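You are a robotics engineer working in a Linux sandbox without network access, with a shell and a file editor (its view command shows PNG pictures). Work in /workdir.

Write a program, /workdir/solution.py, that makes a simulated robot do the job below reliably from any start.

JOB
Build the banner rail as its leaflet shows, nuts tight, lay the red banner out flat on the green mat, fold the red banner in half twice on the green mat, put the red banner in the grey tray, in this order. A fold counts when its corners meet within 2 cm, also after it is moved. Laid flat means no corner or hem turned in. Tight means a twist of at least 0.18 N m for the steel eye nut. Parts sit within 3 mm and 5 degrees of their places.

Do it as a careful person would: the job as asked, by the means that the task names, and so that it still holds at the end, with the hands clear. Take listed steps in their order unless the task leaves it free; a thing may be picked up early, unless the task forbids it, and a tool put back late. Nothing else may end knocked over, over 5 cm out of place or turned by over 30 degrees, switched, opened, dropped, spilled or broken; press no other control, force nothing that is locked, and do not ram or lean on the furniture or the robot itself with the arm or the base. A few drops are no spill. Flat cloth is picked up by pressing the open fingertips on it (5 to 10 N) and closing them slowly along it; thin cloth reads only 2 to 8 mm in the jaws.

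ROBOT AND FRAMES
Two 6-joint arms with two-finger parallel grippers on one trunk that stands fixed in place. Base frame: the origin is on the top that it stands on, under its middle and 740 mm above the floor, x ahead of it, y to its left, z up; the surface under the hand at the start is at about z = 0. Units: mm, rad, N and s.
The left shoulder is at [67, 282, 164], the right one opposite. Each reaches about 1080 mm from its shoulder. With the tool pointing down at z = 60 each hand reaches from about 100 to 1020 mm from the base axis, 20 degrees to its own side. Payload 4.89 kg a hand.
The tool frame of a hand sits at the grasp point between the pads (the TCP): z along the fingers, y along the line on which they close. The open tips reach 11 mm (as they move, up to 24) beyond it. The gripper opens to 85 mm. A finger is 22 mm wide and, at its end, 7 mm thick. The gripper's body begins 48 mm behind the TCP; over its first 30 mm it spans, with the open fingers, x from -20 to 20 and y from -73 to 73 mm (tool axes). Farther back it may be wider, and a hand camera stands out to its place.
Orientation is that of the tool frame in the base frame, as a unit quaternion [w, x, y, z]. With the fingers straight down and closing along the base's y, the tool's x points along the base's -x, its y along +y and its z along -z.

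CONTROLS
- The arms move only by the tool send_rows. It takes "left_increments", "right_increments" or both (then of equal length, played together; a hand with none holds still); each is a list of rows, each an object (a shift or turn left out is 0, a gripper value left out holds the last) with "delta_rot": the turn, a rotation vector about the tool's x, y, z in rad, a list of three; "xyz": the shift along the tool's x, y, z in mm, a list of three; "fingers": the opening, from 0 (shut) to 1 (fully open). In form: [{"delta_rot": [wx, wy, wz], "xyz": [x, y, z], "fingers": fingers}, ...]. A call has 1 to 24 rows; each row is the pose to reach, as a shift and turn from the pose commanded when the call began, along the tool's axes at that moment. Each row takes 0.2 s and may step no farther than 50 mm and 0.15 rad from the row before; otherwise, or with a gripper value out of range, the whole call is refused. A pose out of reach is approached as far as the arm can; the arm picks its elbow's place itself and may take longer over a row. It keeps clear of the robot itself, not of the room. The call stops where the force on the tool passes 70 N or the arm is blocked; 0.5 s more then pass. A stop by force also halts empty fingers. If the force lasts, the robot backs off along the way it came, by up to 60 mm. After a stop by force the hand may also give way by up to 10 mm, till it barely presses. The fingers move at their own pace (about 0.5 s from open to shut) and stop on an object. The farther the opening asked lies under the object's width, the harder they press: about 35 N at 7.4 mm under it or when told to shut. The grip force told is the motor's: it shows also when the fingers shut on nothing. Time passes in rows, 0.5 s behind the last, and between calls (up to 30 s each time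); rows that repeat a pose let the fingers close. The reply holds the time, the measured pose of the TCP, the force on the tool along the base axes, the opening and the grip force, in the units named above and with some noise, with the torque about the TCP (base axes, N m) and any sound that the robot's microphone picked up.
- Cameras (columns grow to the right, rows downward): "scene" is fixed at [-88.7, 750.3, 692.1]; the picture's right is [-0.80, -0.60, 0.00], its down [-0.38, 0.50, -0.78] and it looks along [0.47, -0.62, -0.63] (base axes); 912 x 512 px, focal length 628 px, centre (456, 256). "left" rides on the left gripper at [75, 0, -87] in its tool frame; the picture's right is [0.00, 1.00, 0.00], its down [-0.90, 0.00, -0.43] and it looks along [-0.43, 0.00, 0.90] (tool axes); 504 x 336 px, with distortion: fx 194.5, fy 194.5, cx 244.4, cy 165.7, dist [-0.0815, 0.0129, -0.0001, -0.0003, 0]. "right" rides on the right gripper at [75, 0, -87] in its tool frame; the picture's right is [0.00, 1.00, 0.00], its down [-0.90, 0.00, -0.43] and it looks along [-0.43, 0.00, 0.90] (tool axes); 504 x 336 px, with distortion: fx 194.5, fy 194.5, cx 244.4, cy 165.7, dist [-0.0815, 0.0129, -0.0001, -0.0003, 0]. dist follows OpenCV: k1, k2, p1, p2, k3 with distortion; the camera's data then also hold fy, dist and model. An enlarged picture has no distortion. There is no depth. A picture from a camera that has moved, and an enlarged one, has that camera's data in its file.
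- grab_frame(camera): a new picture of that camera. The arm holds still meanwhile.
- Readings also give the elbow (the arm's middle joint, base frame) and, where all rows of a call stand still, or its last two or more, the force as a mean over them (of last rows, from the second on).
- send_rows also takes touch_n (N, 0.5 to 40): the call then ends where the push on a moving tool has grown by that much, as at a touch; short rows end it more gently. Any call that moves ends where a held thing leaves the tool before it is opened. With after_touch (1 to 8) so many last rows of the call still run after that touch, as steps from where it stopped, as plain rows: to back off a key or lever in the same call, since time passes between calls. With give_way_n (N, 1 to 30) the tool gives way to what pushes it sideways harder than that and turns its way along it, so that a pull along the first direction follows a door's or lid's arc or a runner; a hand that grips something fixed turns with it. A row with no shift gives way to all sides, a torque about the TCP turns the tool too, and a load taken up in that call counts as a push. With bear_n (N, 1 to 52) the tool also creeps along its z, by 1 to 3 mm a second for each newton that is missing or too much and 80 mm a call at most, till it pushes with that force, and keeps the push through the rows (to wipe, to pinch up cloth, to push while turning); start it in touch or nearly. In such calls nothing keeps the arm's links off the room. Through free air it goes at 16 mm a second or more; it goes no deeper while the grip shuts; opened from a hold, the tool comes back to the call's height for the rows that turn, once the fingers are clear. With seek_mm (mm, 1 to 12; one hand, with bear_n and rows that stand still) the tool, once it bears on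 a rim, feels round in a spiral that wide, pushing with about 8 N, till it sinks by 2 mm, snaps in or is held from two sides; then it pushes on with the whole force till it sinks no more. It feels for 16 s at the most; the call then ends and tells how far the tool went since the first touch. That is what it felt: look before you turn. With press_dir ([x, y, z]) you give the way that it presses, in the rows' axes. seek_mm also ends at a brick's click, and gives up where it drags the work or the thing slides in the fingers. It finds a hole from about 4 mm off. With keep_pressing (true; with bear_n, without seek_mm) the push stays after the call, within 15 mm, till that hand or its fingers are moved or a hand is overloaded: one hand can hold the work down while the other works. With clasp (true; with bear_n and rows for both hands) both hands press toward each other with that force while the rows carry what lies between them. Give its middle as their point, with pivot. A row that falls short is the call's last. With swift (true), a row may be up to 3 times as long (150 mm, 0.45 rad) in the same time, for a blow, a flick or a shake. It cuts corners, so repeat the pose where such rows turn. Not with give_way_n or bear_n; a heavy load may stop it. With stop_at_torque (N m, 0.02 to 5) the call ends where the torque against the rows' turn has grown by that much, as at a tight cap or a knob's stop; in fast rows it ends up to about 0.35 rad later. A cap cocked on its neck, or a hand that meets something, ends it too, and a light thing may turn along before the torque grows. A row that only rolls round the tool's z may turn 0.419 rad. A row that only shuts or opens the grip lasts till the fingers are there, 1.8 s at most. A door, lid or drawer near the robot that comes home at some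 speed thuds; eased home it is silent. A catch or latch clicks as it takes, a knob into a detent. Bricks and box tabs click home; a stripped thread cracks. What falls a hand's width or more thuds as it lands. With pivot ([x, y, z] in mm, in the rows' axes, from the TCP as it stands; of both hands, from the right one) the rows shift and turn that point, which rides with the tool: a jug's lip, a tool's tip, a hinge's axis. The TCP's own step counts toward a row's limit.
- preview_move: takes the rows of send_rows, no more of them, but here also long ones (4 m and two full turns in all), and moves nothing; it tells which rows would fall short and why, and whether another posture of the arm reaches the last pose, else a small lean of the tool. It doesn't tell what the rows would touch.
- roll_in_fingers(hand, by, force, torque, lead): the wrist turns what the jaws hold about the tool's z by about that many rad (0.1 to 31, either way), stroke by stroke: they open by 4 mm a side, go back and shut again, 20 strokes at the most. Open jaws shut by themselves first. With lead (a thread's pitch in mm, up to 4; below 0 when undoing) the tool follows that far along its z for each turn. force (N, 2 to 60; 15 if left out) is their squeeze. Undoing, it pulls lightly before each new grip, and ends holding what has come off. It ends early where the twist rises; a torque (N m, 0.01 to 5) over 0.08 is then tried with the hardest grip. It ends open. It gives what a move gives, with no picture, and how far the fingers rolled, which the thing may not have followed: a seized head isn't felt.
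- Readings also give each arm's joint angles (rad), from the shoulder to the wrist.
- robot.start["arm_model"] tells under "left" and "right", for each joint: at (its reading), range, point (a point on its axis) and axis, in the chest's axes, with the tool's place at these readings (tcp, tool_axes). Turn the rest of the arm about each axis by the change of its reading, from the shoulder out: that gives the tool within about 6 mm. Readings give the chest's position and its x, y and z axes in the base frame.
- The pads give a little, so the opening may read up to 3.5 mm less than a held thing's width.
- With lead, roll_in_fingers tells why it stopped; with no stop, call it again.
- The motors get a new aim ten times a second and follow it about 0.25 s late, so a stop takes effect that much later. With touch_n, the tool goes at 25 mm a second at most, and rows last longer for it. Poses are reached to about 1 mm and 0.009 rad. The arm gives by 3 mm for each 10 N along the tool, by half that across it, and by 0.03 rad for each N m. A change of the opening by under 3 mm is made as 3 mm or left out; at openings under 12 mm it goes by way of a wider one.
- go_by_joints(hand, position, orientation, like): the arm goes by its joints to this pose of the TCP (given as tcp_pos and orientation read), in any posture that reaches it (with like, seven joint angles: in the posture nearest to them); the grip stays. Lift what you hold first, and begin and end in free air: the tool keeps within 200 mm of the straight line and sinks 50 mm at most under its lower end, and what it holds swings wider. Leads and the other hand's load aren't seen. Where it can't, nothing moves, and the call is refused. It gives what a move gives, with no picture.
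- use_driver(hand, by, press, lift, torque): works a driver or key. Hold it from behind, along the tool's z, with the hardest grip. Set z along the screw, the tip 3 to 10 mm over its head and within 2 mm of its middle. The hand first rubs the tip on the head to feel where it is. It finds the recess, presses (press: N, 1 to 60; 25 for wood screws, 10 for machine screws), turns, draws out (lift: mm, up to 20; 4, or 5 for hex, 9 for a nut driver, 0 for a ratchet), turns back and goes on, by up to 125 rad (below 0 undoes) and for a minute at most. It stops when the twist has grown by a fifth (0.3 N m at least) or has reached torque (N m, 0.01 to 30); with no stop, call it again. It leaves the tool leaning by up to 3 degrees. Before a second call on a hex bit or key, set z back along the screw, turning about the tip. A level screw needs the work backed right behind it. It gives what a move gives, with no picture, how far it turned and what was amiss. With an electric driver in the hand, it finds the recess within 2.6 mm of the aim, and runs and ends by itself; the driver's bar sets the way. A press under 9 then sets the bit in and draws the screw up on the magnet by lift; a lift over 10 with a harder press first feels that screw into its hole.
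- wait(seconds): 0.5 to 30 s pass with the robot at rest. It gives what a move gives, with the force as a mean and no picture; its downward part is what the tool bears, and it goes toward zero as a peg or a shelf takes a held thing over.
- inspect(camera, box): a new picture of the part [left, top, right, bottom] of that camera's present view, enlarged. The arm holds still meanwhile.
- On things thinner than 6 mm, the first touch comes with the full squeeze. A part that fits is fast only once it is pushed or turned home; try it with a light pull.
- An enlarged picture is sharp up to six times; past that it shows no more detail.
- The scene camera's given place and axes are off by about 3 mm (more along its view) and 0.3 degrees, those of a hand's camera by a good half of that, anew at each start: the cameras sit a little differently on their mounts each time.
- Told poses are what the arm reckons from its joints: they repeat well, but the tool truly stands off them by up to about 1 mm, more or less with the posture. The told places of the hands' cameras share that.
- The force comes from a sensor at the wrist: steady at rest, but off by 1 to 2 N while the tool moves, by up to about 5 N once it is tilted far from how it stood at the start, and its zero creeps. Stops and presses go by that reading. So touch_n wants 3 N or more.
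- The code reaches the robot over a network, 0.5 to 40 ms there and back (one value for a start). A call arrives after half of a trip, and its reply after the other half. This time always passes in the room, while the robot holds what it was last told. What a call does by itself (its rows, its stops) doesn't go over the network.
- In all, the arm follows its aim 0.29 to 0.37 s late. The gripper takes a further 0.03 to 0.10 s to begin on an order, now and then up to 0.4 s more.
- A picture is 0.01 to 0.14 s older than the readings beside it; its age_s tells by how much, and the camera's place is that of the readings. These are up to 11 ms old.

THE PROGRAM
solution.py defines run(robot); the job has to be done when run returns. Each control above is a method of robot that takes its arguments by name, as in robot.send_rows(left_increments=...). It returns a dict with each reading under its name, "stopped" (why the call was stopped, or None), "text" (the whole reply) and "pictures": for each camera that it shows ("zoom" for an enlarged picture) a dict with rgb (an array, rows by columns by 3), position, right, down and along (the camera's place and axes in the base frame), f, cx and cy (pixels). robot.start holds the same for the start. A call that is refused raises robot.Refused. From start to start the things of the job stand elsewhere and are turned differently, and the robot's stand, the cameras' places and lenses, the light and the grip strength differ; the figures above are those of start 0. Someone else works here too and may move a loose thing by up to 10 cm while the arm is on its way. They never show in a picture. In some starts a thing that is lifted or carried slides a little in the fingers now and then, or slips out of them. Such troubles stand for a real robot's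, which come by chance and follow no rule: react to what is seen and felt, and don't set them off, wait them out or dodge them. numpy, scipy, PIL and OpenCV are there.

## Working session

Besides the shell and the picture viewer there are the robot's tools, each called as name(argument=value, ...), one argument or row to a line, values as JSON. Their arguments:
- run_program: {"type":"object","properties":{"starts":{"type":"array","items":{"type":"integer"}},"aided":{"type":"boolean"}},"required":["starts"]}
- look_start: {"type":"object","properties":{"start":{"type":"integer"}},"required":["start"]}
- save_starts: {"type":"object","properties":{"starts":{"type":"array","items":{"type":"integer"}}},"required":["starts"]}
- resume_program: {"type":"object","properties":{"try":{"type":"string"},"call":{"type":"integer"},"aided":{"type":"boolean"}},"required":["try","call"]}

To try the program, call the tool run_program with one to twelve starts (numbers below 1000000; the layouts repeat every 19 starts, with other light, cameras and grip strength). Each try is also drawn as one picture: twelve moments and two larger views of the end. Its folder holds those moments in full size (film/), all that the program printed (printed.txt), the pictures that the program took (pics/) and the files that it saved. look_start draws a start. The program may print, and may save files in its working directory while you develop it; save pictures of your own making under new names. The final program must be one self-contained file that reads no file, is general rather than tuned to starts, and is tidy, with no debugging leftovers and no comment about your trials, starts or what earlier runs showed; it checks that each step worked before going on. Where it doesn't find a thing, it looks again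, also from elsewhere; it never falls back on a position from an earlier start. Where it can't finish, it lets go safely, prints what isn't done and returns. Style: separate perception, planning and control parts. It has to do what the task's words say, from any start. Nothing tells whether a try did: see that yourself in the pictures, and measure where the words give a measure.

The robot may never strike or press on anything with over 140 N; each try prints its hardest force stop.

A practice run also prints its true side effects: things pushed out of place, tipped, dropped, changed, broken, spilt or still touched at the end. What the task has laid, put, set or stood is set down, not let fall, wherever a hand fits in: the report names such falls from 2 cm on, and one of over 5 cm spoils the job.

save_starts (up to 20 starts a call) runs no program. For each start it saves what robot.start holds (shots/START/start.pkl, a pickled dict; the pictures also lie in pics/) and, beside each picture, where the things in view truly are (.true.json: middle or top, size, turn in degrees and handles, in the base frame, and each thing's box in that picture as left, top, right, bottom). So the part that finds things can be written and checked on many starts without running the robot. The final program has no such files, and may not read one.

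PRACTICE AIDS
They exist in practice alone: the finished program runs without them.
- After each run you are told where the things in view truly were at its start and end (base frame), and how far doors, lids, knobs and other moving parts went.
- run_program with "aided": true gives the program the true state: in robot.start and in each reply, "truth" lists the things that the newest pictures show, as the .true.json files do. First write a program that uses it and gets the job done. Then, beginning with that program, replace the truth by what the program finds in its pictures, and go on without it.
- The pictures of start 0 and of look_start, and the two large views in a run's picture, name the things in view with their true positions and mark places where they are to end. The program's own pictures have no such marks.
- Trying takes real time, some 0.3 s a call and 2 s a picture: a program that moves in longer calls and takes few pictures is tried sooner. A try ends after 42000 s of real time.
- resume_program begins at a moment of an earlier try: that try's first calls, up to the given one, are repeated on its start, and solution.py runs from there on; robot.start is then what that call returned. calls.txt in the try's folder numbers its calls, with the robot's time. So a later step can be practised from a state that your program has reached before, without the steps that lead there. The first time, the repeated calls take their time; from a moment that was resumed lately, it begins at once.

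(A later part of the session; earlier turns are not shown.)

```bash
cd /workdir && cat src/70_cloth.py | head -420
```

```text
# ======================================================================================
# Control: handling cloth
# ======================================================================================

SURVEY_HALF = vec(200, 340)
LOOKOUTS = ((400, -480), (250, -100), (480, 100))


class Fingers:
    """Looks at the banner, pinches it up, carries it, lets it go and slides it."""

    def __init__(self, arms, eyes, scene):
        self.arms, self.eyes, self.scene = arms, eyes, scene

    def standby(self, hand):
        return at_height(on_mat(self.scene.mat, 30, SIDE[hand] * 440), 280), tool(ahead_of(self.scene.mat))

    def look_over(self, xy, height=370.0):
        """Takes the right hand high above a place, and the left one out of its way."""
        arms, mat = self.arms, self.scene.mat
        away = xy - ARM_BASE["right"]
        xy = ARM_BASE["right"] + unit(away) * np.clip(norm(away), 290, 750)
        if arms.position("left")[1] < xy[1] + 120 or norm(arms.position("left") - arms.position("right")) < 300:
            aside = aloft("right", at_height(on_mat(mat, -60, -190), 230), ahead_of(mat))
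            arms.travel({"left": self.standby("left"), "right": aside}, 140, opening=44)
        arms.travel({"left": self.standby("left"), "right": (at_height(xy, height), tool(ahead_of(mat)))}, 140, opening=44)

    def survey(self):
        """The banner as the right hand sees it from above."""
        mat = self.scene.mat
        self.look_over(on_mat(mat, -20, 0))
        cloth = find_cloth(self.eyes.area("right", mat.xy, SURVEY_HALF), mat, mat.xy, SURVEY_HALF)
        if cloth and not cloth.cut_off:
            return cloth
        for lookout in (None,) + LOOKOUTS:
            if lookout:
                self.look_over(vec(*lookout))
            cloth = find_cloth(self.eyes.whole("right"), mat, mat.xy, vec(400, 700), 2.5)
            if cloth:
                self.look_over(vec(cloth.centre[0] + 30, min(cloth.centre[1], mat.xy[1] + 120)))
                return find_cloth(self.eyes.area("right", cloth.centre, 290), mat, cloth.centre, 290) or cloth
        raise Failed("the banner is not to be seen")

    def find_raised_corner(self, sheet):
        """The index of a corner that stands up, or None. Seen from outside, such a corner seems cut short."""
        self.arms.travel({hand: self.standby(hand) for hand in HANDS}, 140, opening=44)
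        gaps = []
        for index, corner in enumerate(sheet.corners):
            near = find_cloth(self.eyes.area(HANDS[index // 2], corner, 110), self.scene.mat, corner, 110)
            gaps.append(near.tip_near(corner).gap if near else 0.0)
        return int(np.argmax(gaps)) if max(gaps) > RAISED_GAP else None

    def tips(self, hand):
        position, axes = self.arms.aim[hand]
        return position + TIP_REACH * axes[:, 2]

    def holds(self, hand):
        return self.arms.width(hand) > 0.4

    def carry(self, stages, **options):
        """Follows stages with cloth in the hands that they name."""
        self.arms.follow(stages, **options)
        for hand in HANDS:
            goals = [stage[hand][0] for stage in stages if hand in stage]
            if goals and not self.holds(hand):
                raise Mishap(f"the banner slipped out of the {hand} hand")
            if goals:
                self.arms.expect_at(hand, goals[-1], 15.0)

    def rise(self, hands, height, step=30):
        self.arms.follow([{hand: (self.arms.position(hand) + height * UP,) for hand in hands}], step=step)

    def come_over(self, touches, cloth, thickness):
        """Brings the hands over their spots and sees that the cloth, if one is given, lies where it lay."""
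        over = {touch.hand: hovering(touch, 76)[:2] for touch in touches}
        idle = other(touches[0].hand)
        if idle not in over and not 0.4 < self.arms.width(idle) < 16:
            over[idle] = self.standby(idle)
        self.arms.travel(over, 130, opening=max(touches[0].opening, 20))
        if cloth:
            self.expect_unmoved(touches[-1], cloth, 1.5 * thickness)

    def come_down(self, touches, cloth, thickness):
        self.come_over(touches, cloth, thickness)
        self.arms.follow([{touch.hand: hovering(touch, thickness) for touch in touches}], step=30)

    def expect_unmoved(self, touch, cloth, slack):
        """Compares what a hand sees round its spot with the cloth as it was seen before."""
        near = find_cloth(self.eyes.area(touch.hand, touch.spot, 100), self.scene.mat, touch.spot, 100, 2.0)
        if near:
            depths = cloth.depth(near.plan.xy[near.plan.seen])
            if np.mean(np.where(near.mask[near.plan.seen], depths < -slack, depths > slack)) < 0.06:
                return
        raise Mishap("the banner is no longer where it was seen")

    def press(self, strokes, force, gap):
        """Presses on the cloth, gap below the fingertips, and runs {hand: [(level shift, opening)]} on it."""
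        tracks = {}
        for hand, stroke in strokes.items():
            position, axes = self.arms.aim[hand]
            tracks[hand] = [(position, axes, None)] * (3 + math.ceil(gap / 3)) + [
                (position + at_height(shift, 0), axes, opening) for shift, opening in stroke]
        self.arms.play(tracks, bear_n=force)

    def pinch(self, pinches, cloth, thickness):
        """Pinches the cloth up a little; puts it back and says so if a hand has nothing."""
        self.come_down(pinches, cloth, thickness)
        count = max(3, round(pinches[0].opening / 15))
        strokes = {pinch.hand: [(pinch.inward * share * pinch.drift * pinch.opening / 2, pinch.opening * (1 - share))
                                for share in [*np.arange(1, count + 1) / count, 1]] for pinch in pinches}
        self.press(strokes, 7.0, thickness)
        self.rise(strokes, 25, 13)
        caught = all(map(self.holds, strokes))
        if not caught:
            self.rise(strokes, -20, 20)
            self.unpinch(pinches)
        return caught

    def unpinch(self, pinches, extra=0.0):
        """Sets the fingertips down and spreads the ridge between them, the outer one going further by extra."""
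        self.press({pinch.hand: [(-pinch.inward * share * (pinch.drift * pinch.opening / 2 + extra), pinch.opening * share)
                                 for share in (1 / 3, 2 / 3, 1, 1)] for pinch in pinches}, 5.0, 6.0)
        self.rise([pinch.hand for pinch in pinches], 60)

    def draw_off(self, stage):
        """Eases the jaws and takes them off the cloth by way of a stage, which lays the held ridge down."""
        halfway = {hand: ((self.arms.aim[hand][0] + position) / 2, axes) for hand, (position, axes) in stage.items()}
        self.arms.follow([{hand: (None, None, 18) for hand in stage}, halfway,
                          {hand: (*pose, 38) for hand, pose in stage.items()}, {},
                          {hand: (position + 50 * UP,) for hand, (position, _) in stage.items()}], step=25)

    def back_off(self, hand):
        """Eases the jaws and backs them straight off the cloth, which leaves the held ridge standing."""
        tips, axes = self.tips(hand), self.arms.aim[hand][1]
        self.arms.follow([{hand: (*in_reach(hand, tips + rise * UP - back * axes[:, 2], axes), opening), "rows": 2}
                          for rise, back, opening in ((3, 0, 16), (3, 45, 16), (45, 45, 38))])

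    def slide(self, slides, cloth=None):
        """Presses on the banner and moves it over the mat."""
        self.come_down(slides, cloth, 6.0)
        count = int(np.clip(math.ceil(max(norm(slide.shift) for slide in slides) / 12), 2, 18))
        self.press({slide.hand: [(slide.shift * k / count, None) for k in range(1, count + 1)] for slide in slides}, 6.0, 6.0)
        self.rise([slide.hand for slide in slides], 40)

    def wipe(self, wipes, cloth):
        """Runs the shut fingertips just clear of the cloth, which tips over what stands up, and presses at the end."""
        self.come_over(wipes, cloth, 6.0)
        self.arms.follow([{wipe.hand: hovering(wipe._replace(spot=wipe.spot + share * wipe.shift), gap) for wipe in wipes}
                          for share, gap in ((0, 5), (0.24, 4.5), (0.44, 8), (0.76, 7), (1, 4))], step=25)
        self.press({wipe.hand: [] for wipe in wipes}, 8.0, 4.0)
        self.arms.follow([{wipe.hand: (self.arms.position(wipe.hand) + height * UP, None, opening) for wipe in wipes}
                          for height, opening in ((20, 0), (50, 30))])

    def recover(self):
        """After a mishap: lays what is still held on the mat, and draws the hands up and out."""
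        arms, mat = self.arms, self.scene.mat
        holding = [hand for hand in HANDS if 0.4 < arms.width(hand) < 16]
        if holding:
            spread = 130 if len(holding) > 1 else 190
            yaws = {hand: split_yaw(arms.aim[hand][1])[0] for hand in holding}
            lift = {hand: aloft(hand, at_height(self.tips(hand), max(self.tips(hand)[2], 110)), yaws[hand]) for hand in holding}
            over, down = ({hand: aloft(hand, at_height(on_mat(mat, 30, SIDE[hand] * spread), height), yaws[hand])
                           for hand in holding} for height in (110, 22))
            arms.follow([lift, over, down], step=40)
        arms.follow([{hand: (None, None, 44) for hand in HANDS}])
        for hand in HANDS:
            tips = self.tips(hand)
            away = tips[:2] - ARM_BASE[hand]
            clear = at_height(ARM_BASE[hand] + unit(away) * max(norm(away), 270), max(tips[2], 110))
            arms.move(hand, *in_reach(hand, clear, arms.aim[hand][1]))


class Spreader:
    """Opens the banner.

    Hung from one corner it trails the opposite one. Laid by these two it shows a third, which has a
    long hem in common with the first; laid by that hem it opens. What is left is slid out.
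    """

    def __init__(self, arms, eyes, scene, fingers):
        self.arms, self.eyes, self.scene, self.fingers = arms, eyes, scene, fingers
        self.misses, self.hem_lays, self.corner_lays, self.held_side = 0, 0, 0, 0.0
        self.pulled_side = self.bunch = None
        self.tried = []  # what was done to the open banner since it was last laid

    def improve(self, sheet):
        """Takes one step toward a flat banner."""
        if not (sheet.is_open() and self.smooth(sheet) or self.by_hem(sheet)):
            self.by_corners(sheet.cloth)

    def lay_down_corner(self, sheet):
        """Lays the flat banner anew by the hem on which a corner stands up; tells whether there was one."""
        index = self.fingers.find_raised_corner(sheet) if self.corner_lays < 3 else None
        if index is not None:
            self.corner_lays, self.held_side = self.corner_lays + 1, 1.0 if index in (1, 2) else -1.0
            if not self.by_hem(sheet):
                self.by_corners(sheet.cloth)
        return index is not None

    def smooth(self, sheet):
        """Wipes the tips down, then pulls out slack and opens corners by turns; tells whether there is hope in it."""
        tried, index = self.tried, int(np.argmax(sheet.gaps))
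        if "wipe" not in tried:
            for count, wipes in enumerate(corner_wipes(sheet, self.scene)):
                self.fingers.wipe(wipes, None if count else sheet.cloth)
            tried.append("wipe")
            return True
        if not sheet.lies_on(self.scene.mat, 8):
            slides = placing_slides(sheet, self.scene) if tried.count("place") < 3 else None
            if slides:
                tried.append("place")
                self.fingers.slide(slides, sheet.cloth)
            return bool(slides)
        wide = sheet.gaps[index] > 2.4 * EAR_GAP
        if sheet.gaps[index] >= EAR_GAP and (tried[-1] == "stretch" or wide and tried[-1] != "scrape"):
            moves = scrape_slides(sheet, index, self.scene) if tried.count("scrape") < 2 else None
            if moves:
                tried.append("scrape")
                self.fingers.slide(moves[0], sheet.cloth)
                self.fingers.slide(moves[1])
                return True
            if wide:
                return False
        self.pulled_side, slides = stretch_slides(sheet, self.scene, self.pulled_side, 17 + 4 * tried.count("stretch"))
        if not slides or tried.count("stretch") >= 4:
            return False
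        tried.append("stretch")
        self.fingers.slide(slides, sheet.cloth)
        return True

    def pinch(self, pinches, cloth, thickness):
        caught = self.fingers.pinch(pinches, cloth, thickness)
        self.misses = 0 if caught else self.misses + 1
        if not caught:
            raise Mishap("the fingers did not get the banner")

    def by_hem(self, sheet):
        """Lays the banner by the ends of a long hem; tells whether it had one worth taking."""
        cloth = sheet.cloth
        if self.misses > 1 or self.hem_lays >= (3 if cloth.area > 0.85 * BANNER_SIZE.prod() else 1):
            return False
        for a, b, side in sorted(long_hems(cloth, self.scene.mat), key=lambda hem: (2 * self.held_side + 1) * hem[2]):
            pinches = [leg_pinch(hand, cloth, tip, [leg_toward(tip, partner.xy, 0.9)], self.scene, 6 * self.misses)
                       for hand, tip, partner in (("left", a, b), ("right", b, a))]
            if all(pinches) and (side != self.held_side or cloth.area > 0.9 * BANNER_SIZE.prod()):
                self.pinch(pinches, cloth, 7)
                self.hem_lays += 1
                self.lay_by_hem(pinches, side)
                return True
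        return False

    def by_corners(self, cloth):
        """Hangs the banner from its likeliest corner, lays it by a diagonal and, if it can, goes on to a hem."""
        first, front = self.take_first_corner(cloth)
        self.hem_lays, self.held_side, self.bunch, self.tried = 0, 0.0, None, []
        self.draw_out(first, cloth.centre)
        second = self.take_opposite_corner()
        if second is None:
            self.bunch = self.fingers.tips("right")[:2]
            return self.let_go_of(first)
        self.lay([second, first], 1, 215, (-150, 120), 440, 0)
        self.fingers.unpinch([second], 20)
        third = self.take_next_corner(first, front)
        if third is None:
            return self.fingers.unpinch([first], 20)
        self.lay_by_hem([third, first], -1)

    def take_first_corner(self, cloth):
        """Returns the right hand's pinch and the face that it holds."""
        options = corner_pinches(cloth, self.scene, self.bunch)[:2]
        if self.misses >= len(options):
            options += filter(lambda option: option[0], [(heap_pinch("right", cloth, self.scene), None)])
        if not options:
            return self.fetch_back(cloth)
        pinch, front = options[self.misses % len(options)]
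        self.pinch([pinch], cloth, 14)
        return pinch, front

    def fetch_back(self, cloth):
        """Has the left hand take a banner that lies beyond the right one's reach; it is then laid on the mat."""
        pinch = heap_pinch("left", cloth, self.scene)
        if pinch is None:
            raise Failed("the banner lies out of reach")
        self.pinch([pinch], cloth, 14)
        raise Mishap("the banner lay beyond the right hand's reach")

    def draw_out(self, pinch, middle):
        """Lifts the banner until it hangs free, and draws it along the mat as it comes down."""
        mat = self.scene.mat
        change, top = pinch.turn_to_partner(mat), on_mat(mat, 0, 220)
        stages = [{"right": aloft("right", at_height(xy, height), pinch.yaw - change * share)}
                  for xy, height, share in ((middle, 200, 2 / 3), ((middle + top) / 2, 400, 1 / 3), (top, 490, 0))]
        self.fingers.carry(stages[:2] + [{**stages[2], "rows": 5}, {"rows": 3}], step=60, swing=0.3)
        self.fingers.carry([{"right": aloft("right", at_height(on_mat(mat, 0, left), height), pinch.yaw)}
                            for left, height in ((195, 470), (-30, 270), (-240, 75))], step=45)

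    def let_go_of(self, pinch):
        self.arms.follow([{"right": aloft("right", at_height(self.fingers.tips("right"), 18), pinch.yaw)},
                          {"right": (None, None, 44), "rows": 2}], step=30)

    def look_from_left(self, middle, half):
        mat = self.scene.mat
        self.arms.travel({"left": (at_height(on_mat(mat, -25, 120), 310), tool(ahead_of(mat)))}, 200, opening=44)
        if not self.fingers.holds("right"):
            raise Mishap("the banner slipped out of the right hand")
        return find_cloth(self.eyes.area("left", middle, half), mat, middle, half)

    def take_opposite_corner(self):
        """Pinches the trailing end with the left hand."""
        held = self.fingers.tips("right")
        for attempt in range(3):
            cloth = self.look_from_left(on_mat(self.scene.mat, 0, 110), vec(170, 230))
            tips = [tip for tip in (cloth.tips() if cloth else []) if norm(tip.xy - held[:2]) > 270]
            if not tips:
                return None
            tip = max(tips, key=lambda tip: norm(tip.xy - held[:2]) + 12 * cornerness(tip))
            toward = unit(held[:2] - tip.xy)
            legs = sorted(tip.legs, key=lambda leg: -min(leg.length, 80) - 20 * leg.along @ toward)
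            pinch = leg_pinch("left", cloth, tip, legs, self.scene, 6 * attempt)
            if pinch and self.fingers.pinch([pinch], cloth, 9):
                pinch.pull_along(toward)
                return pinch
        return None

    def take_next_corner(self, first, front):
        """Pinches, with the left hand, a corner on top that has a long hem in common with the right hand's."""
        mat, held = self.scene.mat, self.fingers.tips("right")[:2]
        for attempt in range(2):
            cloth = self.look_from_left(on_mat(mat, -10, 40), vec(190, 260))
            tips = [tip for tip in (cloth.tips() if cloth else []) if 330 < norm(tip.xy - held) < 445
                    and (held - tip.xy) @ direction(ahead_of(mat)) > 100 and leg_toward(tip, held, 0.85)]
            tip = max(tips, key=cornerness, default=None)
            if tip is None or cornerness(tip) < 0 or tip.front != front:
                return None
            pinch = leg_pinch("left", cloth, tip, [leg_toward(tip, held, 0.85)], self.scene, 6 * attempt)
            if pinch and self.fingers.pinch([pinch], cloth, 7):
                first.slant = math.pi / 2 * round(first.slant / (math.pi / 2) + 0.5)
                return pinch
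        return None

    def lay_by_hem(self, pinches, side):
        self.held_side, self.tried = side, []
        self.lay(pinches, side, 250, (-165, 140) if side > 0 else (185, -108), 375, 45)
        self.fingers.unpinch(pinches, 20)

    def abreast(self, pinches, ahead, left, gap, height):
        """A stage with both hands side by side over the mat."""
        spots = {hand: on_mat(self.scene.mat, ahead, left + SIDE[hand] * gap / 2) for hand in HANDS}
        return {pinch.hand: aloft(pinch.hand, at_height(spots[pinch.hand], height), pinch.yaw) for pinch in pinches}

    def tauten(self, stage_for, gap, longest):
        """Widens the gap between the hands until the cloth pulls; returns the gap."""
        arms, way = self.arms, at_height(self.scene.mat.basis[0], 0)
        slack = arms.force("right") - arms.force("left")
        while gap < longest:
            pull = (arms.force("right") - arms.force("left") - slack) @ way / 2
            if pull > 0.9:
                return gap - min(10.0, 2 * pull)
            gap = min(longest, gap + (20 if pull < 0.4 else 10))
            self.fingers.carry([stage_for(gap), {}, {}])
        return gap

    def lay(self, pinches, way, depth, course, longest, left):
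        """Lifts the banner by two pinches until it hangs by depth, and draws it over the mat as it comes down."""
        mat, (start, end) = self.scene.mat, course
        tips = {hand: self.fingers.tips(hand) for hand in HANDS}
        gap = min(longest, norm(tips["left"] - tips["right"]))
        changes = {pinch.hand: pinch.turn_to_partner(mat) for pinch in pinches}
        stages = []
        for share, height in ((0.3, 0.5 * depth), (0.65, 0.9 * depth), (1.0, depth + 45)):
            stages.append({})
            for pinch in pinches:
                goal = on_mat(mat, start, left + SIDE[pinch.hand] * gap / 2)
                xy = goal + (1 - share) * (tips[pinch.hand][:2] - goal)
                yaw = pinch.yaw - (1 - share) * changes[pinch.hand]
                stages[-1][pinch.hand] = aloft(pinch.hand, at_height(xy, height), yaw)
        self.fingers.carry(stages + [{"rows": 3}], step=45)
        gap = self.tauten(lambda gap: self.abreast(pinches, start, left, gap, depth + 45), gap, longest)
        stages = [self.abreast(pinches, start + way * ahead, left, gap - 8 * (height < 50), height)
                  for ahead, height in descent(depth, abs(end - start))]
        last = {"rows": 2}
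        for pinch in pinches:
            spot = on_mat(mat, end, left + SIDE[pinch.hand] * (gap / 2 - 20))
            axes = stance(pinch.hand, [spot, spot - pinch.inward * 42], pinch.yaw, pinch.opening, self.scene)
            axes = aloft(pinch.hand, at_height(spot, 0), pinch.yaw)[1] if axes is None else axes
            last[pinch.hand] = by_tips(at_height(spot, MAT_TOP + 7 + 11 * abs(axes[2, 0])), axes)
        self.fingers.carry(stages + [last], step=42)


class Folder:
    """Hangs the banner by its middle and lays it down halved, then turns its far half over onto the near one."""

    def __init__(self, arms, eyes, scene, fingers):
        self.arms, self.eyes, self.scene, self.fingers = arms, eyes, scene, fingers

    def fold(self, sheet, pinches):
        self.first_fold(sheet, pinches)
        self.second_fold(self.find_flap())

    def held_at(self, pinches, middle, height, tilt):
        """A stage with the held line across the mat and the hands leaning to the left by tilt."""
        mat, line, stage = self.scene.mat, pinches[0].spot - pinches[1].spot, {}
        for pinch in pinches:
            spot = middle + direction(ahead_of(mat)) * SIDE[pinch.hand] * norm(line) / 2
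            axes = leaned(turn(UP * wrap(ahead_of(mat) - heading(line))) @ pinch.axes, mat.angle, tilt)
            stage[pinch.hand] = in_reach(pinch.hand, at_height(spot, height), axes)
        return stage

    def first_fold(self, sheet, pinches):
        """Ends with the fold between the arms, and its far end still in the left hand."""
        mat, fingers = self.scene.mat, self.fingers
        if not fingers.pinch(pinches, sheet.cloth, 6):
            raise Mishap("the fingers did not get the banner")
        start, end = fold_course(sheet, mat)
        fingers.carry([{pinch.hand: (self.arms.aim[pinch.hand][0] + 100 * UP,) for pinch in pinches},
                       self.held_at(pinches, start, HALF_HANG + 24, 0.3), {"rows": 7}], step=30)
        fingers.carry([self.held_at(pinches, start + (end - start) * run / FOLD_RUN, height, tilt)
                       for run, height, tilt in FOLD_DESCENT], step=30)
        fingers.draw_off({"right": self.held_at(pinches, end + 35 * mat.basis[0], 28, 0.6)["right"]})
```

```bash
cd /workdir && sed -n 420,600p src/70_cloth.py; cat src/80_run.py
```

```text
        fingers.draw_off({"right": self.held_at(pinches, end + 35 * mat.basis[0], 28, 0.6)["right"]})

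    def find_flap(self):
        """Looks at the halved banner and sees that its loose hems lie on one another."""
        mat, held = self.scene.mat, self.fingers.tips("left")
        middle = held[:2] - 128 * direction(ahead_of(mat)) - 100 * mat.basis[0]
        self.arms.travel({"right": aloft("right", at_height(middle - 70 * mat.basis[0], 270), ahead_of(mat))}, 85, opening=85)
        cloth = find_cloth(self.eyes.area("right", middle, vec(185, 160)), mat, middle, vec(185, 160))
        sheet = cloth and Sheet(cloth, mat)
        flap = sheet and Flap(sheet.corners[3], sheet.corners[2], held)
        if not (flap and sheet.has_even_hems() and norm(flap.places["left"] - (HALF_HANG, FOLD_INSET)) < 20):
            raise Mishap("the first fold is not even")
        return flap

    def second_fold(self, flap):
        """Ends with all four corners at the near right, and the first fold at the left."""
        arms, fingers = self.arms, self.fingers
        position, axes = flap.clamping()
        arms.travel({"right": (position - 80 * axes[:, 2], axes)}, 140, opening=85)
        fingers.carry(flap.raising(), step=30)
        self.clamp(position)
        fingers.carry(flap.standing(), step=25)
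        fingers.carry(flap.laying(self.find_near_corner(flap)), step=25)
        position, axes = arms.aim["right"]
        fingers.draw_off({"right": (position + 32 * flap.inward + 25 * UP, axes)})
        fingers.back_off("left")

    def clamp(self, position):
        self.arms.follow([{"right": (position,)}] + [{"right": (None, None, opening)} for opening in (65, 45, 28, 12, 0, 0)], step=25)
        if self.arms.width("right") < 1.7:
            self.fingers.back_off("right")
            raise Mishap("the right hand did not get both layers")

    def find_near_corner(self, flap):
        """Where the corner that stays on the mat has been dragged to."""
        former = flap.near_corner()
        cloth = find_cloth(self.eyes.area("right", former, 85), self.scene.mat, former, 85)
        corner = cloth and cloth.tip_at(np.argmax(cloth.outline @ (flap.inward - flap.along)[:2])).xy
        if corner is None or norm(corner - former) > 40:
            raise Mishap("the banner did not stay on its place")
        return corner


class Stower:
    """Hangs the folded banner by its four corners and lays it down along the tray."""

    def __init__(self, arms, eyes, scene, fingers):
        self.arms, self.eyes, self.scene, self.fingers = arms, eyes, scene, fingers

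    def find_tray(self):
        scene = self.scene
        for guess in [scene.tray or beside(scene.mat)] + [Box(xy, ahead_of(scene.mat), TRAY_SIZE) for xy in LOOKOUTS]:
            self.fingers.look_over(guess.xy + (40, 0), 340)
            scene.tray = find_tray(self.eyes.whole("right"), guess, vec(240, 200))
            if scene.tray:
                return
        raise Failed("the grey tray was not found")

    def approach(self, sheet):
        """Finds the tray, brings both hands over the packet and sees that it has not been moved; returns it."""
        self.find_tray()
        packet = Packet(sheet)
        wide, (position, axes) = packet.arching(85), packet.entering()[0]
        self.arms.travel({"left": hovering(wide, 76)[:2], "right": (position - 130 * axes[:, 2], axes)}, 130, opening=85)
        self.fingers.expect_unmoved(wide, sheet.cloth, 14)
        return packet

    def stow(self, packet):
        arms, fingers, scene = self.arms, self.fingers, self.scene
        self.raise_fold(packet)
        self.clamp(packet)
        arms.travel({"left": fingers.standby("left")}, 140, opening=44)
        fingers.carry(packet.lifting(), step=30)
        arms.travel(packet.over(scene.tray, -60, 275, 1.4), 275, 40, 0.145)
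        scene.tray = find_tray(self.eyes.whole("right"), scene.tray, 120) or scene.tray
        fingers.carry(packet.laying(scene.tray), step=25)
        tips, axes, out = fingers.tips("right"), arms.aim["right"][1], at_height(scene.tray.basis[0], 0)
        arms.follow([{"right": (*by_tips(tips + out * run + UP * rise, axes), opening), "rows": 2}
                     for run, rise, opening in ((0, 0, 16), (14, 14, 20), (28, 45, 20), (28, 90, 38))], step=25)

    def raise_fold(self, packet):
        """Lowers both hands, and humps the packet up with the left one."""
        arms, wide = self.arms, packet.arching(85)
        arms.follow([{"left": hovering(wide, 8.4), "right": (*packet.entering()[0], packet.OPENING)}, {}], step=25)
        self.fingers.press({"left": []}, 7.0, 9.0)
        sunk = arms.aim["left"][0] - hovering(wide, 0)[0]
        openings = (85, 78, 70, 61, 52, 42, 42, 42, 42)
        poses = [hovering(packet.arching(opening), 0) for opening in openings[1:]]
        arms.play({"left": [(position + sunk, axes, opening) for (position, axes, _), opening in zip(poses, openings)]})

    def clamp(self, packet):
        arms = self.arms
        arms.follow([{"right": pose} for pose in packet.entering()[1:]], step=8)
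        arms.follow(packet.clamping())
        position = arms.aim["left"][0]
        arms.follow([{"left": (position + 8 * UP, None, 56)}, {"left": (position + 90 * UP,)}], step=30)
        if arms.width("right") < 3.75:
            position, axes = packet.knife(*packet.CLAMPED, 2)
            arms.follow([{"right": (position, axes, packet.OPENING), "rows": 3}, {"right": (position - 70 * axes[:, 2],)}], step=25)
            raise Mishap("the right hand did not get all four layers")

    def survey(self):
        """The banner in the tray, or None if it is not seen there."""
        tray = self.scene.tray
        self.fingers.look_over(tray.xy + (50, 0), 300)
        view = self.eyes.area("right", tray.xy, 200)
        tray = self.scene.tray = find_tray(view, tray, 60) or tray
        cloth = find_cloth(view, Box(tray.xy, tray.angle, TRAY_SIZE - 24), tray.xy, 200, z=TRAY_FLOOR + 5)
        return cloth if cloth and not cloth.cut_off else None


class BannerJob:
    """Looks at the banner again and again, and does what its state calls for."""

    def __init__(self, arms, eyes, scene):
        self.scene, self.fingers = scene, Fingers(arms, eyes, scene)
        self.spreader = Spreader(arms, eyes, scene, self.fingers)
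        self.folder = Folder(arms, eyes, scene, self.fingers)
        self.stower = Stower(arms, eyes, scene, self.fingers)
        self.folded = False  # both folds went as planned, and no hand has touched the banner since

    def do(self):
        for _ in range(60):
            try:
                if self.step():
                    return
            except Mishap as mishap:
                print("trying again:", mishap)
                self.fingers.recover()
        raise Failed("the banner did not get into the tray" if self.folded else "the banner did not come flat and folded")

    def step(self):
        """Tells whether the banner lies folded in the tray afterwards."""
        mat = self.scene.mat
        sheet = Sheet(self.fingers.survey(), mat)
        if self.folded and sheet.is_quartered() and sheet.lies_on(mat, 15):
            packet = self.stower.approach(sheet)
            self.folded = False
            self.stower.stow(packet)
            return self.is_stowed()
        self.folded = False
        pinches = sheet.is_flat() and sheet.lies_on(mat, 8) and self.spreader.tried and fold_pinches(sheet, self.scene)
        if not pinches:
            self.spreader.improve(sheet)
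        elif not self.spreader.lay_down_corner(sheet):
            self.folder.fold(sheet, pinches)
            self.folded = True
        return False

    def is_stowed(self):
        cloth = self.stower.survey()
        sheet = cloth and Sheet(cloth, self.scene.tray)
        return bool(sheet) and sheet.is_neat_packet() and sheet.lies_on(self.scene.tray, 0)


# ======================================================================================
# The job
# ======================================================================================

def let_go_safely(bench, banner):
    """Sets down whatever is held and lifts the hands clear."""
    try:
        if bench.held:
            bench.recover()
        elif bench.scene.mat:
            banner.fingers.recover()
    except (Mishap, Failed) as trouble:
        print("the hands are not clear:", trouble)


def run(robot):
    arms, scene = Arms(robot), Scene()
    eyes = Eyes(arms)
    bench, banner = Bench(arms, eyes, scene), BannerJob(arms, eyes, scene)
    undone = "the rail, and laying out, folding and putting away the banner"
    try:
        bench.overview()
        RailBuilder(arms, eyes, scene, bench).build()
        undone = "the banner is not folded in the tray"
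        banner.do()
    except (Mishap, Failed) as trouble:
        let_go_safely(bench, banner)
        print(f"not done: {undone} ({trouble})")
    else:
        print("done: the rail is built and the banner lies folded in the tray")
```

```bash
cd /workdir && cat dev/hooks.py dev/f2.py dev/v4.py dev/v5.py dev/f4.py dev/mk.sh; cat dev/sc.py dev/sp.py dev/sq.py
```

```text
import pickle, time, sys, traceback
REAL_RUN = run
T0 = time.time(); PICN = [0]; TRUTH = {}
def log(*a):
    with open('log.txt', 'a') as f: print(*a, file=f)
def _who(skip=()):
    f = sys._getframe(2); names = []
    while f and len(names) < 2:
        n = f.f_code.co_name
        if n not in ('call', 'roll', 'play', 'follow', 'move', 'shift', 'travel', 'enlarge', 'spot', 'area', 'whole', 'reach', '<lambda>', '<listcomp>', '<genexpr>', '<dictcomp>', '_call', '_call2', '_w') : names.append(n)
        f = f.f_back
    return '<'.join(names)
def f1(v): return '(' + ','.join('%.1f' % x for x in v) + ')'
LIMIT = [520]
_call0 = Arms.call; CALLN = [0]
def _call(self, control, **k):
    CALLN[0] += 1
    if self.state['time_s'] > LIMIT[0]: raise SystemError('dev time limit')
    try: r = _call0(self, control, **k)
    except Exception as e:
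        log(CALLN[0], 'REFUSED', _who(), control, str(e)[:200]); raise
    tr = r.get('truth') or []
    tr = tr['things'] if isinstance(tr, dict) else tr
    TRUTH['now'] = tr
    if control in ('grab_frame', 'inspect'):
        pic = dict(r['pictures']['zoom' if control == 'inspect' else k['camera']]); PICN[0] += 1
        pic['png'] = cv2.imencode('.png', np.asarray(pic.pop('rgb')))[1]
        name = '%03d_%s' % (PICN[0], _who().split('<')[0])
        pickle.dump({'pic': pic, 'truth': tr, 'hand': k['camera'], 'mount': TRUTH.get('mount', {}).get(k['camera']), 'state': {a: b for a, b in self.state.items() if a not in ('pictures', 'truth', 'text', 'arm_model')}}, open(name + '.pkl', 'wb'))
        log(CALLN[0], '  pic', name)
    elif control == 'preview_move':
        if not r['text'].startswith('every'): log(CALLN[0], '  no', _who(), r['text'][:110].replace('\n', ' '))
    else:
        hs = [h for h in HANDS if h + '_increments' in k or k.get('hand') == h] or HANDS
        opt = ' '.join('%s=%.2g' % (a, b) for a, b in k.items() if isinstance(b, (int, float)) and a != 'swift')
        for key in r:
            if 'sound' in key and r[key]: log('   SOUND', r[key])
        s = (r['stopped'] or ''); s = s.split('): ')[-1][:45] if s else ''
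        log(CALLN[0], r['time_s'], _who(), opt, *['%s%s F%s T%.2f j%.2f w%.1f' % (h[0], f1(r[h + '_tcp_pos']), f1(r.get(h + '_mean force', r[h + '_ft_force'])), r[h + '_ft_torque'][2], r[h + '_joint angles'][-1], r[h + '_width']) for h in hs], ('STOP ' + s) if s else '')
    return r
Arms.call = _call
_eyes0 = Eyes.__init__
def _eyes(self, arms):
    _eyes0(self, arms); TRUTH['mount'] = self.mount
Eyes.__init__ = _eyes
def show(x):
    if isinstance(x, Sighting): return '[%s %s %.0f s%.2f]' % (x.kind, f1(x.xy), math.degrees(x.angle), x.score)
    if isinstance(x, Box): return '[box %s %.1f %s]' % (f1(x.xy), math.degrees(x.angle), f1(x.size))
    if isinstance(x, Grasp): return '[grasp %s %s o%.0f yaw%.2f lean%.2f>%.2f]' % (x.part.kind, x.hand, x.hold.offset, x.yaw, x.lean, x.towards)
    if isinstance(x, np.ndarray): return f1(x.ravel()[:12])
    if isinstance(x, (list, tuple)): return '(' + ' '.join(show(y) for y in x) + ')'
    if isinstance(x, float): return '%.2f' % x
    return str(x)[:150]
def trace(owner, *names):
    for name in names:
        def make(fn, name):
            def _w(*a, **k):
                r = fn(*a, **k); log('   =', name, show(r)); return r
            return _w
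        if owner is None: globals()[name] = make(globals()[name], name)
        else: setattr(owner, name, make(getattr(owner, name), name))
def truths(*keys):
    log('   truth', *['%s%s/%s/%s' % (t['name'].split()[-1], f1(t.get('centre', t.get('top'))), t.get('yaw'), t.get('tilt')) for t in TRUTH.get('now', []) if any(k in t['name'] for k in keys)])
def guarded(go):
    def run(robot):
        try: go(robot)
        except Exception: log(traceback.format_exc())
        log('real', time.time() - T0)
    return run

def print(*a, file=None):
    if file is None: log('   PRINT', *a)
    else: file.write(' '.join(map(str, a)) + '\n')

def print(*a, file=None):
    if file is None: log('   PRINT', *a)
    else: file.write(' '.join(map(str, a)) + '\n')
def banner():
    for t in TRUTH.get('now', []):
        if t['name']=='red banner': return t
def corners(): return np.array(banner()['own_corners'],float)
def spread():
    t=banner()
    if not t: return -1
    c=corners(); return max(norm(a-b) for a in c for b in c)
def pairs():
    t=banner()
    if not t: return -1
    c=corners(); d=lambda i,j:norm(c[i]-c[j])
    return min(max(d(0,1),d(2,3)),max(d(0,3),d(1,2)))
def logc(tag):
    t=banner()
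    if t: log('   C',tag,*[f1(c).replace('.0','') for c in t['own_corners']],'open',t['lies_open'],'top',t['top_z'])
def after(owner,name,fn):
    f0=getattr(owner,name)
    def _w(*a,**k):
        r=f0(*a,**k); fn(a,r); return r
    setattr(owner,name,_w)
def before(owner,name,fn):
    f0=getattr(owner,name)
    def _w(*a,**k):
        fn(a); return f0(*a,**k)
    setattr(owner,name,_w)
def showp(p): return '[%s %s in%.0f yaw%.2f]'%(p.hand[0],f1(p.spot),math.degrees(heading(p.inward)),p.yaw)
def _survey(a,r):
    logc('survey'); t=banner(); tag=''
    if t: tag='/S%.0f'%spread() if spread()<80 else '/P%.0f'%pairs() if pairs()<70 else '/o%.2f'%t['lies_open'] if isinstance(t['lies_open'],float) else ''
    log('   = STEP survey area %.2f%s'%(r.area/BANNER_SIZE.prod(),tag))
after(Fingers,'survey',_survey)
after(Sheet,'__init__',lambda a,r:log('   = sheet sides',f1(a[0].sides),'gaps',f1(a[0].gaps),'dents',f1(a[0].dents),'skew %.0f'%a[0].skew,*map(f1,a[0].corners)))
before(Fingers,'pinch',lambda a:log('   = pinch',*map(showp,a[1])))
after(Fingers,'pinch',lambda a,r:logc('pinched %s'%r))
before(Fingers,'unpinch',lambda a:logc('laid'))
before(Fingers,'draw_off',lambda a:logc('laid'))
before(Fingers,'back_off',lambda a:logc('laid'))
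after(Folder,'find_flap',lambda a,r:log('   = flap',f1(r.origin),'half %.1f'%r.half,f1(r.places['left']),'P%.0f'%pairs()))
before(Fingers,'slide',lambda a:log('   = slide',*['%s%s+%s'%(s.hand[0],f1(s.spot),f1(s.shift)) for s in a[1]]))
after(Spreader,'smooth',lambda a,r:r and log('   = '+a[0].tried[-1][:3].upper()))
after(Spreader,'tauten',lambda a,r:logc('taut %.0f'%r))
after(Spreader,'take_first_corner',lambda a,r:log('   = COR'))
after(Spreader,'take_opposite_corner',lambda a,r:log('   = OPP' if r else '   = NOOPP'))
after(Spreader,'take_next_corner',lambda a,r:log('   = NXT%.0f'%math.degrees(a[1].slant) if r else '   = NONXT'))
after(Spreader,'by_hem',lambda a,r:r and log('   = HEM%+d'%a[0].held_side))
after(Spreader,'look_from_left',lambda a,r:(logc('look'),r and log('   = tips',*['%s k%.1f d%.0f'%(f1(t.xy),cornerness(t),norm(at_height(t.xy,4)-a[0].fingers.tips('right'))) for t in r.tips()])))
before(Folder,'first_fold',lambda a:log('   = FLAT'))
before(Folder,'second_fold',lambda a:log('   = FOLD2'))
before(Stower,'stow',lambda a:log('   = STOW'))
after(Stower,'survey',lambda a,r:(logc('tray'),log('   = END/S%.0f'%spread())))
VERB=[0]
_c1=Arms.call
def _call2(self,control,**k):
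    r=_c1(self,control,**k)
    if VERB[0] and control=='send_rows': logc('v')
    return r
_call2.__name__='_call'
Arms.call=_call2
for o,n in ((Folder,'first_fold'),(Folder,'second_fold'),(Stower,'stow')):
    before(o,n,lambda a:VERB.__setitem__(0,1))
before(Fingers,'look_over',lambda a:VERB.__setitem__(0,0)); after(Stower,'find_tray',lambda a,r:VERB.__setitem__(0,1))
def shot(arms,tag,cams=('scene','left','right')):
    for cam in cams:
        r=arms.robot.grab_frame(camera=cam); cv2.imwrite('x_%03d_%s_%s.png'%(CALLN[0],tag,cam),np.asarray(r['pictures'][cam]['rgb'])[...,::-1])
def variants(robot): pass
def go(robot):
    arms=Arms(robot); eyes=Eyes(arms); scene=Scene(); variants(robot)
    arms.travel({'left':(vec(400,400,330),tool(0)),'right':OVERVIEW},330)
    view=eyes.whole('right'); scene.mat=mat=find_mat([view]); scene.leaflet=arms.leaflet=find_leaflet(view,mat)
    scene.tray=find_tray(view,beside(mat),vec(260,200)); log('mat',show(mat),'tray',show(scene.tray))
    scene.rail=Box(on_mat(mat,0,335),0,RAIL_SIZE)
    BannerJob(arms,eyes,scene).do(); log('DONE')
LIMIT[0]=215
run=guarded(go)
after(Folder,'find_near_corner',lambda a,r:log('   = near',f1(r),'drift',f1(r-a[1].near_corner())))
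after(Stower,'clamp',lambda a,r:(log('   = WID%.1f'%a[0].arms.width('right')),shot(a[0].arms,'clamped',('right',))))
after(Stower,'raise_fold',lambda a,r:shot(a[0].arms,'arch',('right',)))
before(Packet,'clamping',lambda a:shot(TRUTH['arms'],'under',('right',)))
before(Stower,'stow',lambda a:TRUTH.__setitem__('arms',a[0].arms))
after(BannerJob,'is_stowed',lambda a,r:log('   = STOWED%d'%r))
before(Fingers,'find_raised_corner',lambda a:TRUTH.__setitem__('ears',[]))
after(Cloth,'tip_near',lambda a,r:TRUTH.get('ears',[]).append(r.gap))
after(Fingers,'find_raised_corner',lambda a,r:(log('   = raised',r,f1(TRUTH['ears'])),r is not None and log('   = EAR')))
import os
def start_no():
    try: return int(os.getcwd().rsplit('start',1)[-1])
    except ValueError: return 0
LIMIT[0]=420
def _pat(a,r):
    job=a[0]; f=job.fingers; arms=f.arms; tray=job.scene.tray; VERB[0]=0
    if not r: return
    sheet=Sheet(job.stower.survey(),tray); c=sheet.corners[0]
    log('   = PAT',f1(c))
    out=unit(unit(c-sheet.corners[3])+unit(c-sheet.corners[1]))
    axes=tool(tray.angle)
    arms.travel({'right':by_tips(at_height(c-10*out,80),axes)},120,opening=0)
    arms.move('right',*by_tips(at_height(c-10*out,16),axes),step=25)
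    f.press({'right':[]},6.0,7.0); f.rise(['right'],70)
    job.fingers.look_over(tray.xy+(50,0),300); f.eyes.area('right',tray.xy,200); logc('patted'); log('   = PATTED/S%.0f'%spread())
after(BannerJob,'is_stowed',_pat)
# full job with logs (after f2)
trace(None,'fit_part','find_bar','find_mat','find_leaflet','calibrate_mount')
trace(Bench,'choose_grasp','lower')
trace(RailBuilder,'fit_strip','fit_spacer','fit_nut','look_at_stud','measure_strip')
def _rail_done(a,r):
    sc=a[0].scene; log('mat',show(sc.mat),'tray',show(sc.tray)); log('   = RAIL'); LIMIT[0]=a[0].arms.state['time_s']+CLOTH_TIME[0]
CLOTH_TIME=[300]
after(RailBuilder,'build',_rail_done)
def go(robot):
    variants(robot); REAL_RUN(robot); log('DONE')
LIMIT[0]=620
run=guarded(go)
#!/bin/sh
cd /workdir; for m in "372 -100" "372 -150" "322 -150" "372 -50"; do echo "== $m"; python dev/mock.py $m $1; grep -E "= [A-Z]{3}|WARN|Error|PRINT|DONE|Failed|Mishap|File" /tmp/mock/log.txt | head -40 | cut -c1-150 | sed 's/STEP survey area//; s/   = //' | tr '\n' '|'; echo; done
import sys,glob,re
for R in sorted(glob.glob('/workdir/runs/%s_start*'%sys.argv[1]),key=lambda r:int(r.split('start')[1])):
    try: L=open(R+'/log.txt').read().splitlines()
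    except Exception: continue
    out=[];t='0';n='0'
    for l in L:
        m=re.match(r'(\d+) ([\d.]+) ',l)
        if m: n,t=m.groups()
        if l.startswith('   = STEP survey'): out.append('#%s@%s:%s'%(n,t.split('.')[0],l.split()[-1]))
        elif re.match(r'   = [A-Z]{3}',l): out.append(l[5:])
        elif 'PRINT' in l: out.append('{%s:%s}'%(n,l.split('PRINT ')[1].replace('trying again: ','').replace('the ','')[:32]))
        elif 'STOP' in l and 'touch' not in l: out.append('STOP'+n)
        elif l.startswith(('DONE','real')): out.append(l[:9])
        elif re.match(r'[\w.]*(Error|Failed|Mishap|Refused)\b',l): out.append('!!'+n+' '+l[:110])
    print(R.split('start')[1],' '.join(out))
import re,glob,sys,numpy as np
def C(l): return np.array([[float(x) for x in m.split(',')] for m in re.findall(r'\(([-\d.,]+)\)',l)[:4]])
def order(c):
    return c
def S(c): return max(np.linalg.norm(a-b) for a in c for b in c)
for run in sys.argv[1:]:
  for f in sorted(glob.glob('/workdir/runs/%s_start*/log.txt'%run)):
    L=open(f).read().split('\n'); flat=None; last=None; mat=None
    for i,l in enumerate(L):
        if 'C survey' in l: last=C(l)
        if l.strip()=='= FLAT': flat=last
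        if l.strip()=='= STOW': mat=last
        if 'C tray' in l and flat is not None:
            # own corner index for the sheet's corners 0 far-left,1 near-left,2 near-right,3 far-right
            m=flat[:,:2].mean(0); idx=[int(np.argmax((flat[:,:2]-m)@d)) for d in ((1,1),(-1,1),(-1,-1),(1,-1))]
            t=C(l)[idx]; a=mat[idx]
            sh=[x for x in L[i:i+4] if '= sheet' in x]
            fmt=lambda c:' '.join('%d:(%3.0f,%3.0f,%2.0f)'%(k,*(c[k,:2]-c[:,:2].mean(0)),c[k,2]) for k in (1,2,3,0))
            print(f.split('/')[-2].replace('start',''),'z0 %2.0f'%flat[:,2].max(),'mat S%2.0f'%S(a),fmt(a),'| tray S%2.0f'%S(t),fmt(t))
import re,glob,sys,numpy as np
def C(l): return np.array([[float(x) for x in m.split(',')] for m in re.findall(r'\(([-\d.,]+)\)',l)[:4]])
for name in sys.argv[1:]:
    run,s=name.split('_'); L=open('/workdir/runs/%s_start%s/log.txt'%(run,s)).read().split('\n')
    k=max(i for i,l in enumerate(L) if l.strip()=='= FLAT'); flat=C([l for l in L[:k] if 'C survey' in l][-1])
    m=flat[:,:2].mean(0); idx=[int(np.argmax((flat[:,:2]-m)@d)) for d in ((1,1),(-1,1),(-1,-1),(1,-1))]
    print('==',name); who=''; prev=None
    for l in L[k:]:
        if re.match(r'\d+ [\d.]+ ',l): who=l.split()[2][:24]
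        if re.match(r'   C (v|survey|tray|laid)',l):
            c=C(l)[idx]
            if prev is None or np.abs(c-prev).max()>1.5: print('%-25s'%who,'c0',c[0].astype(int),'3-0',(c[3]-c[0]).astype(int),'2-1',(c[2]-c[1]).astype(int),'0-1',(c[0]-c[1]).astype(int))
            prev=c
```

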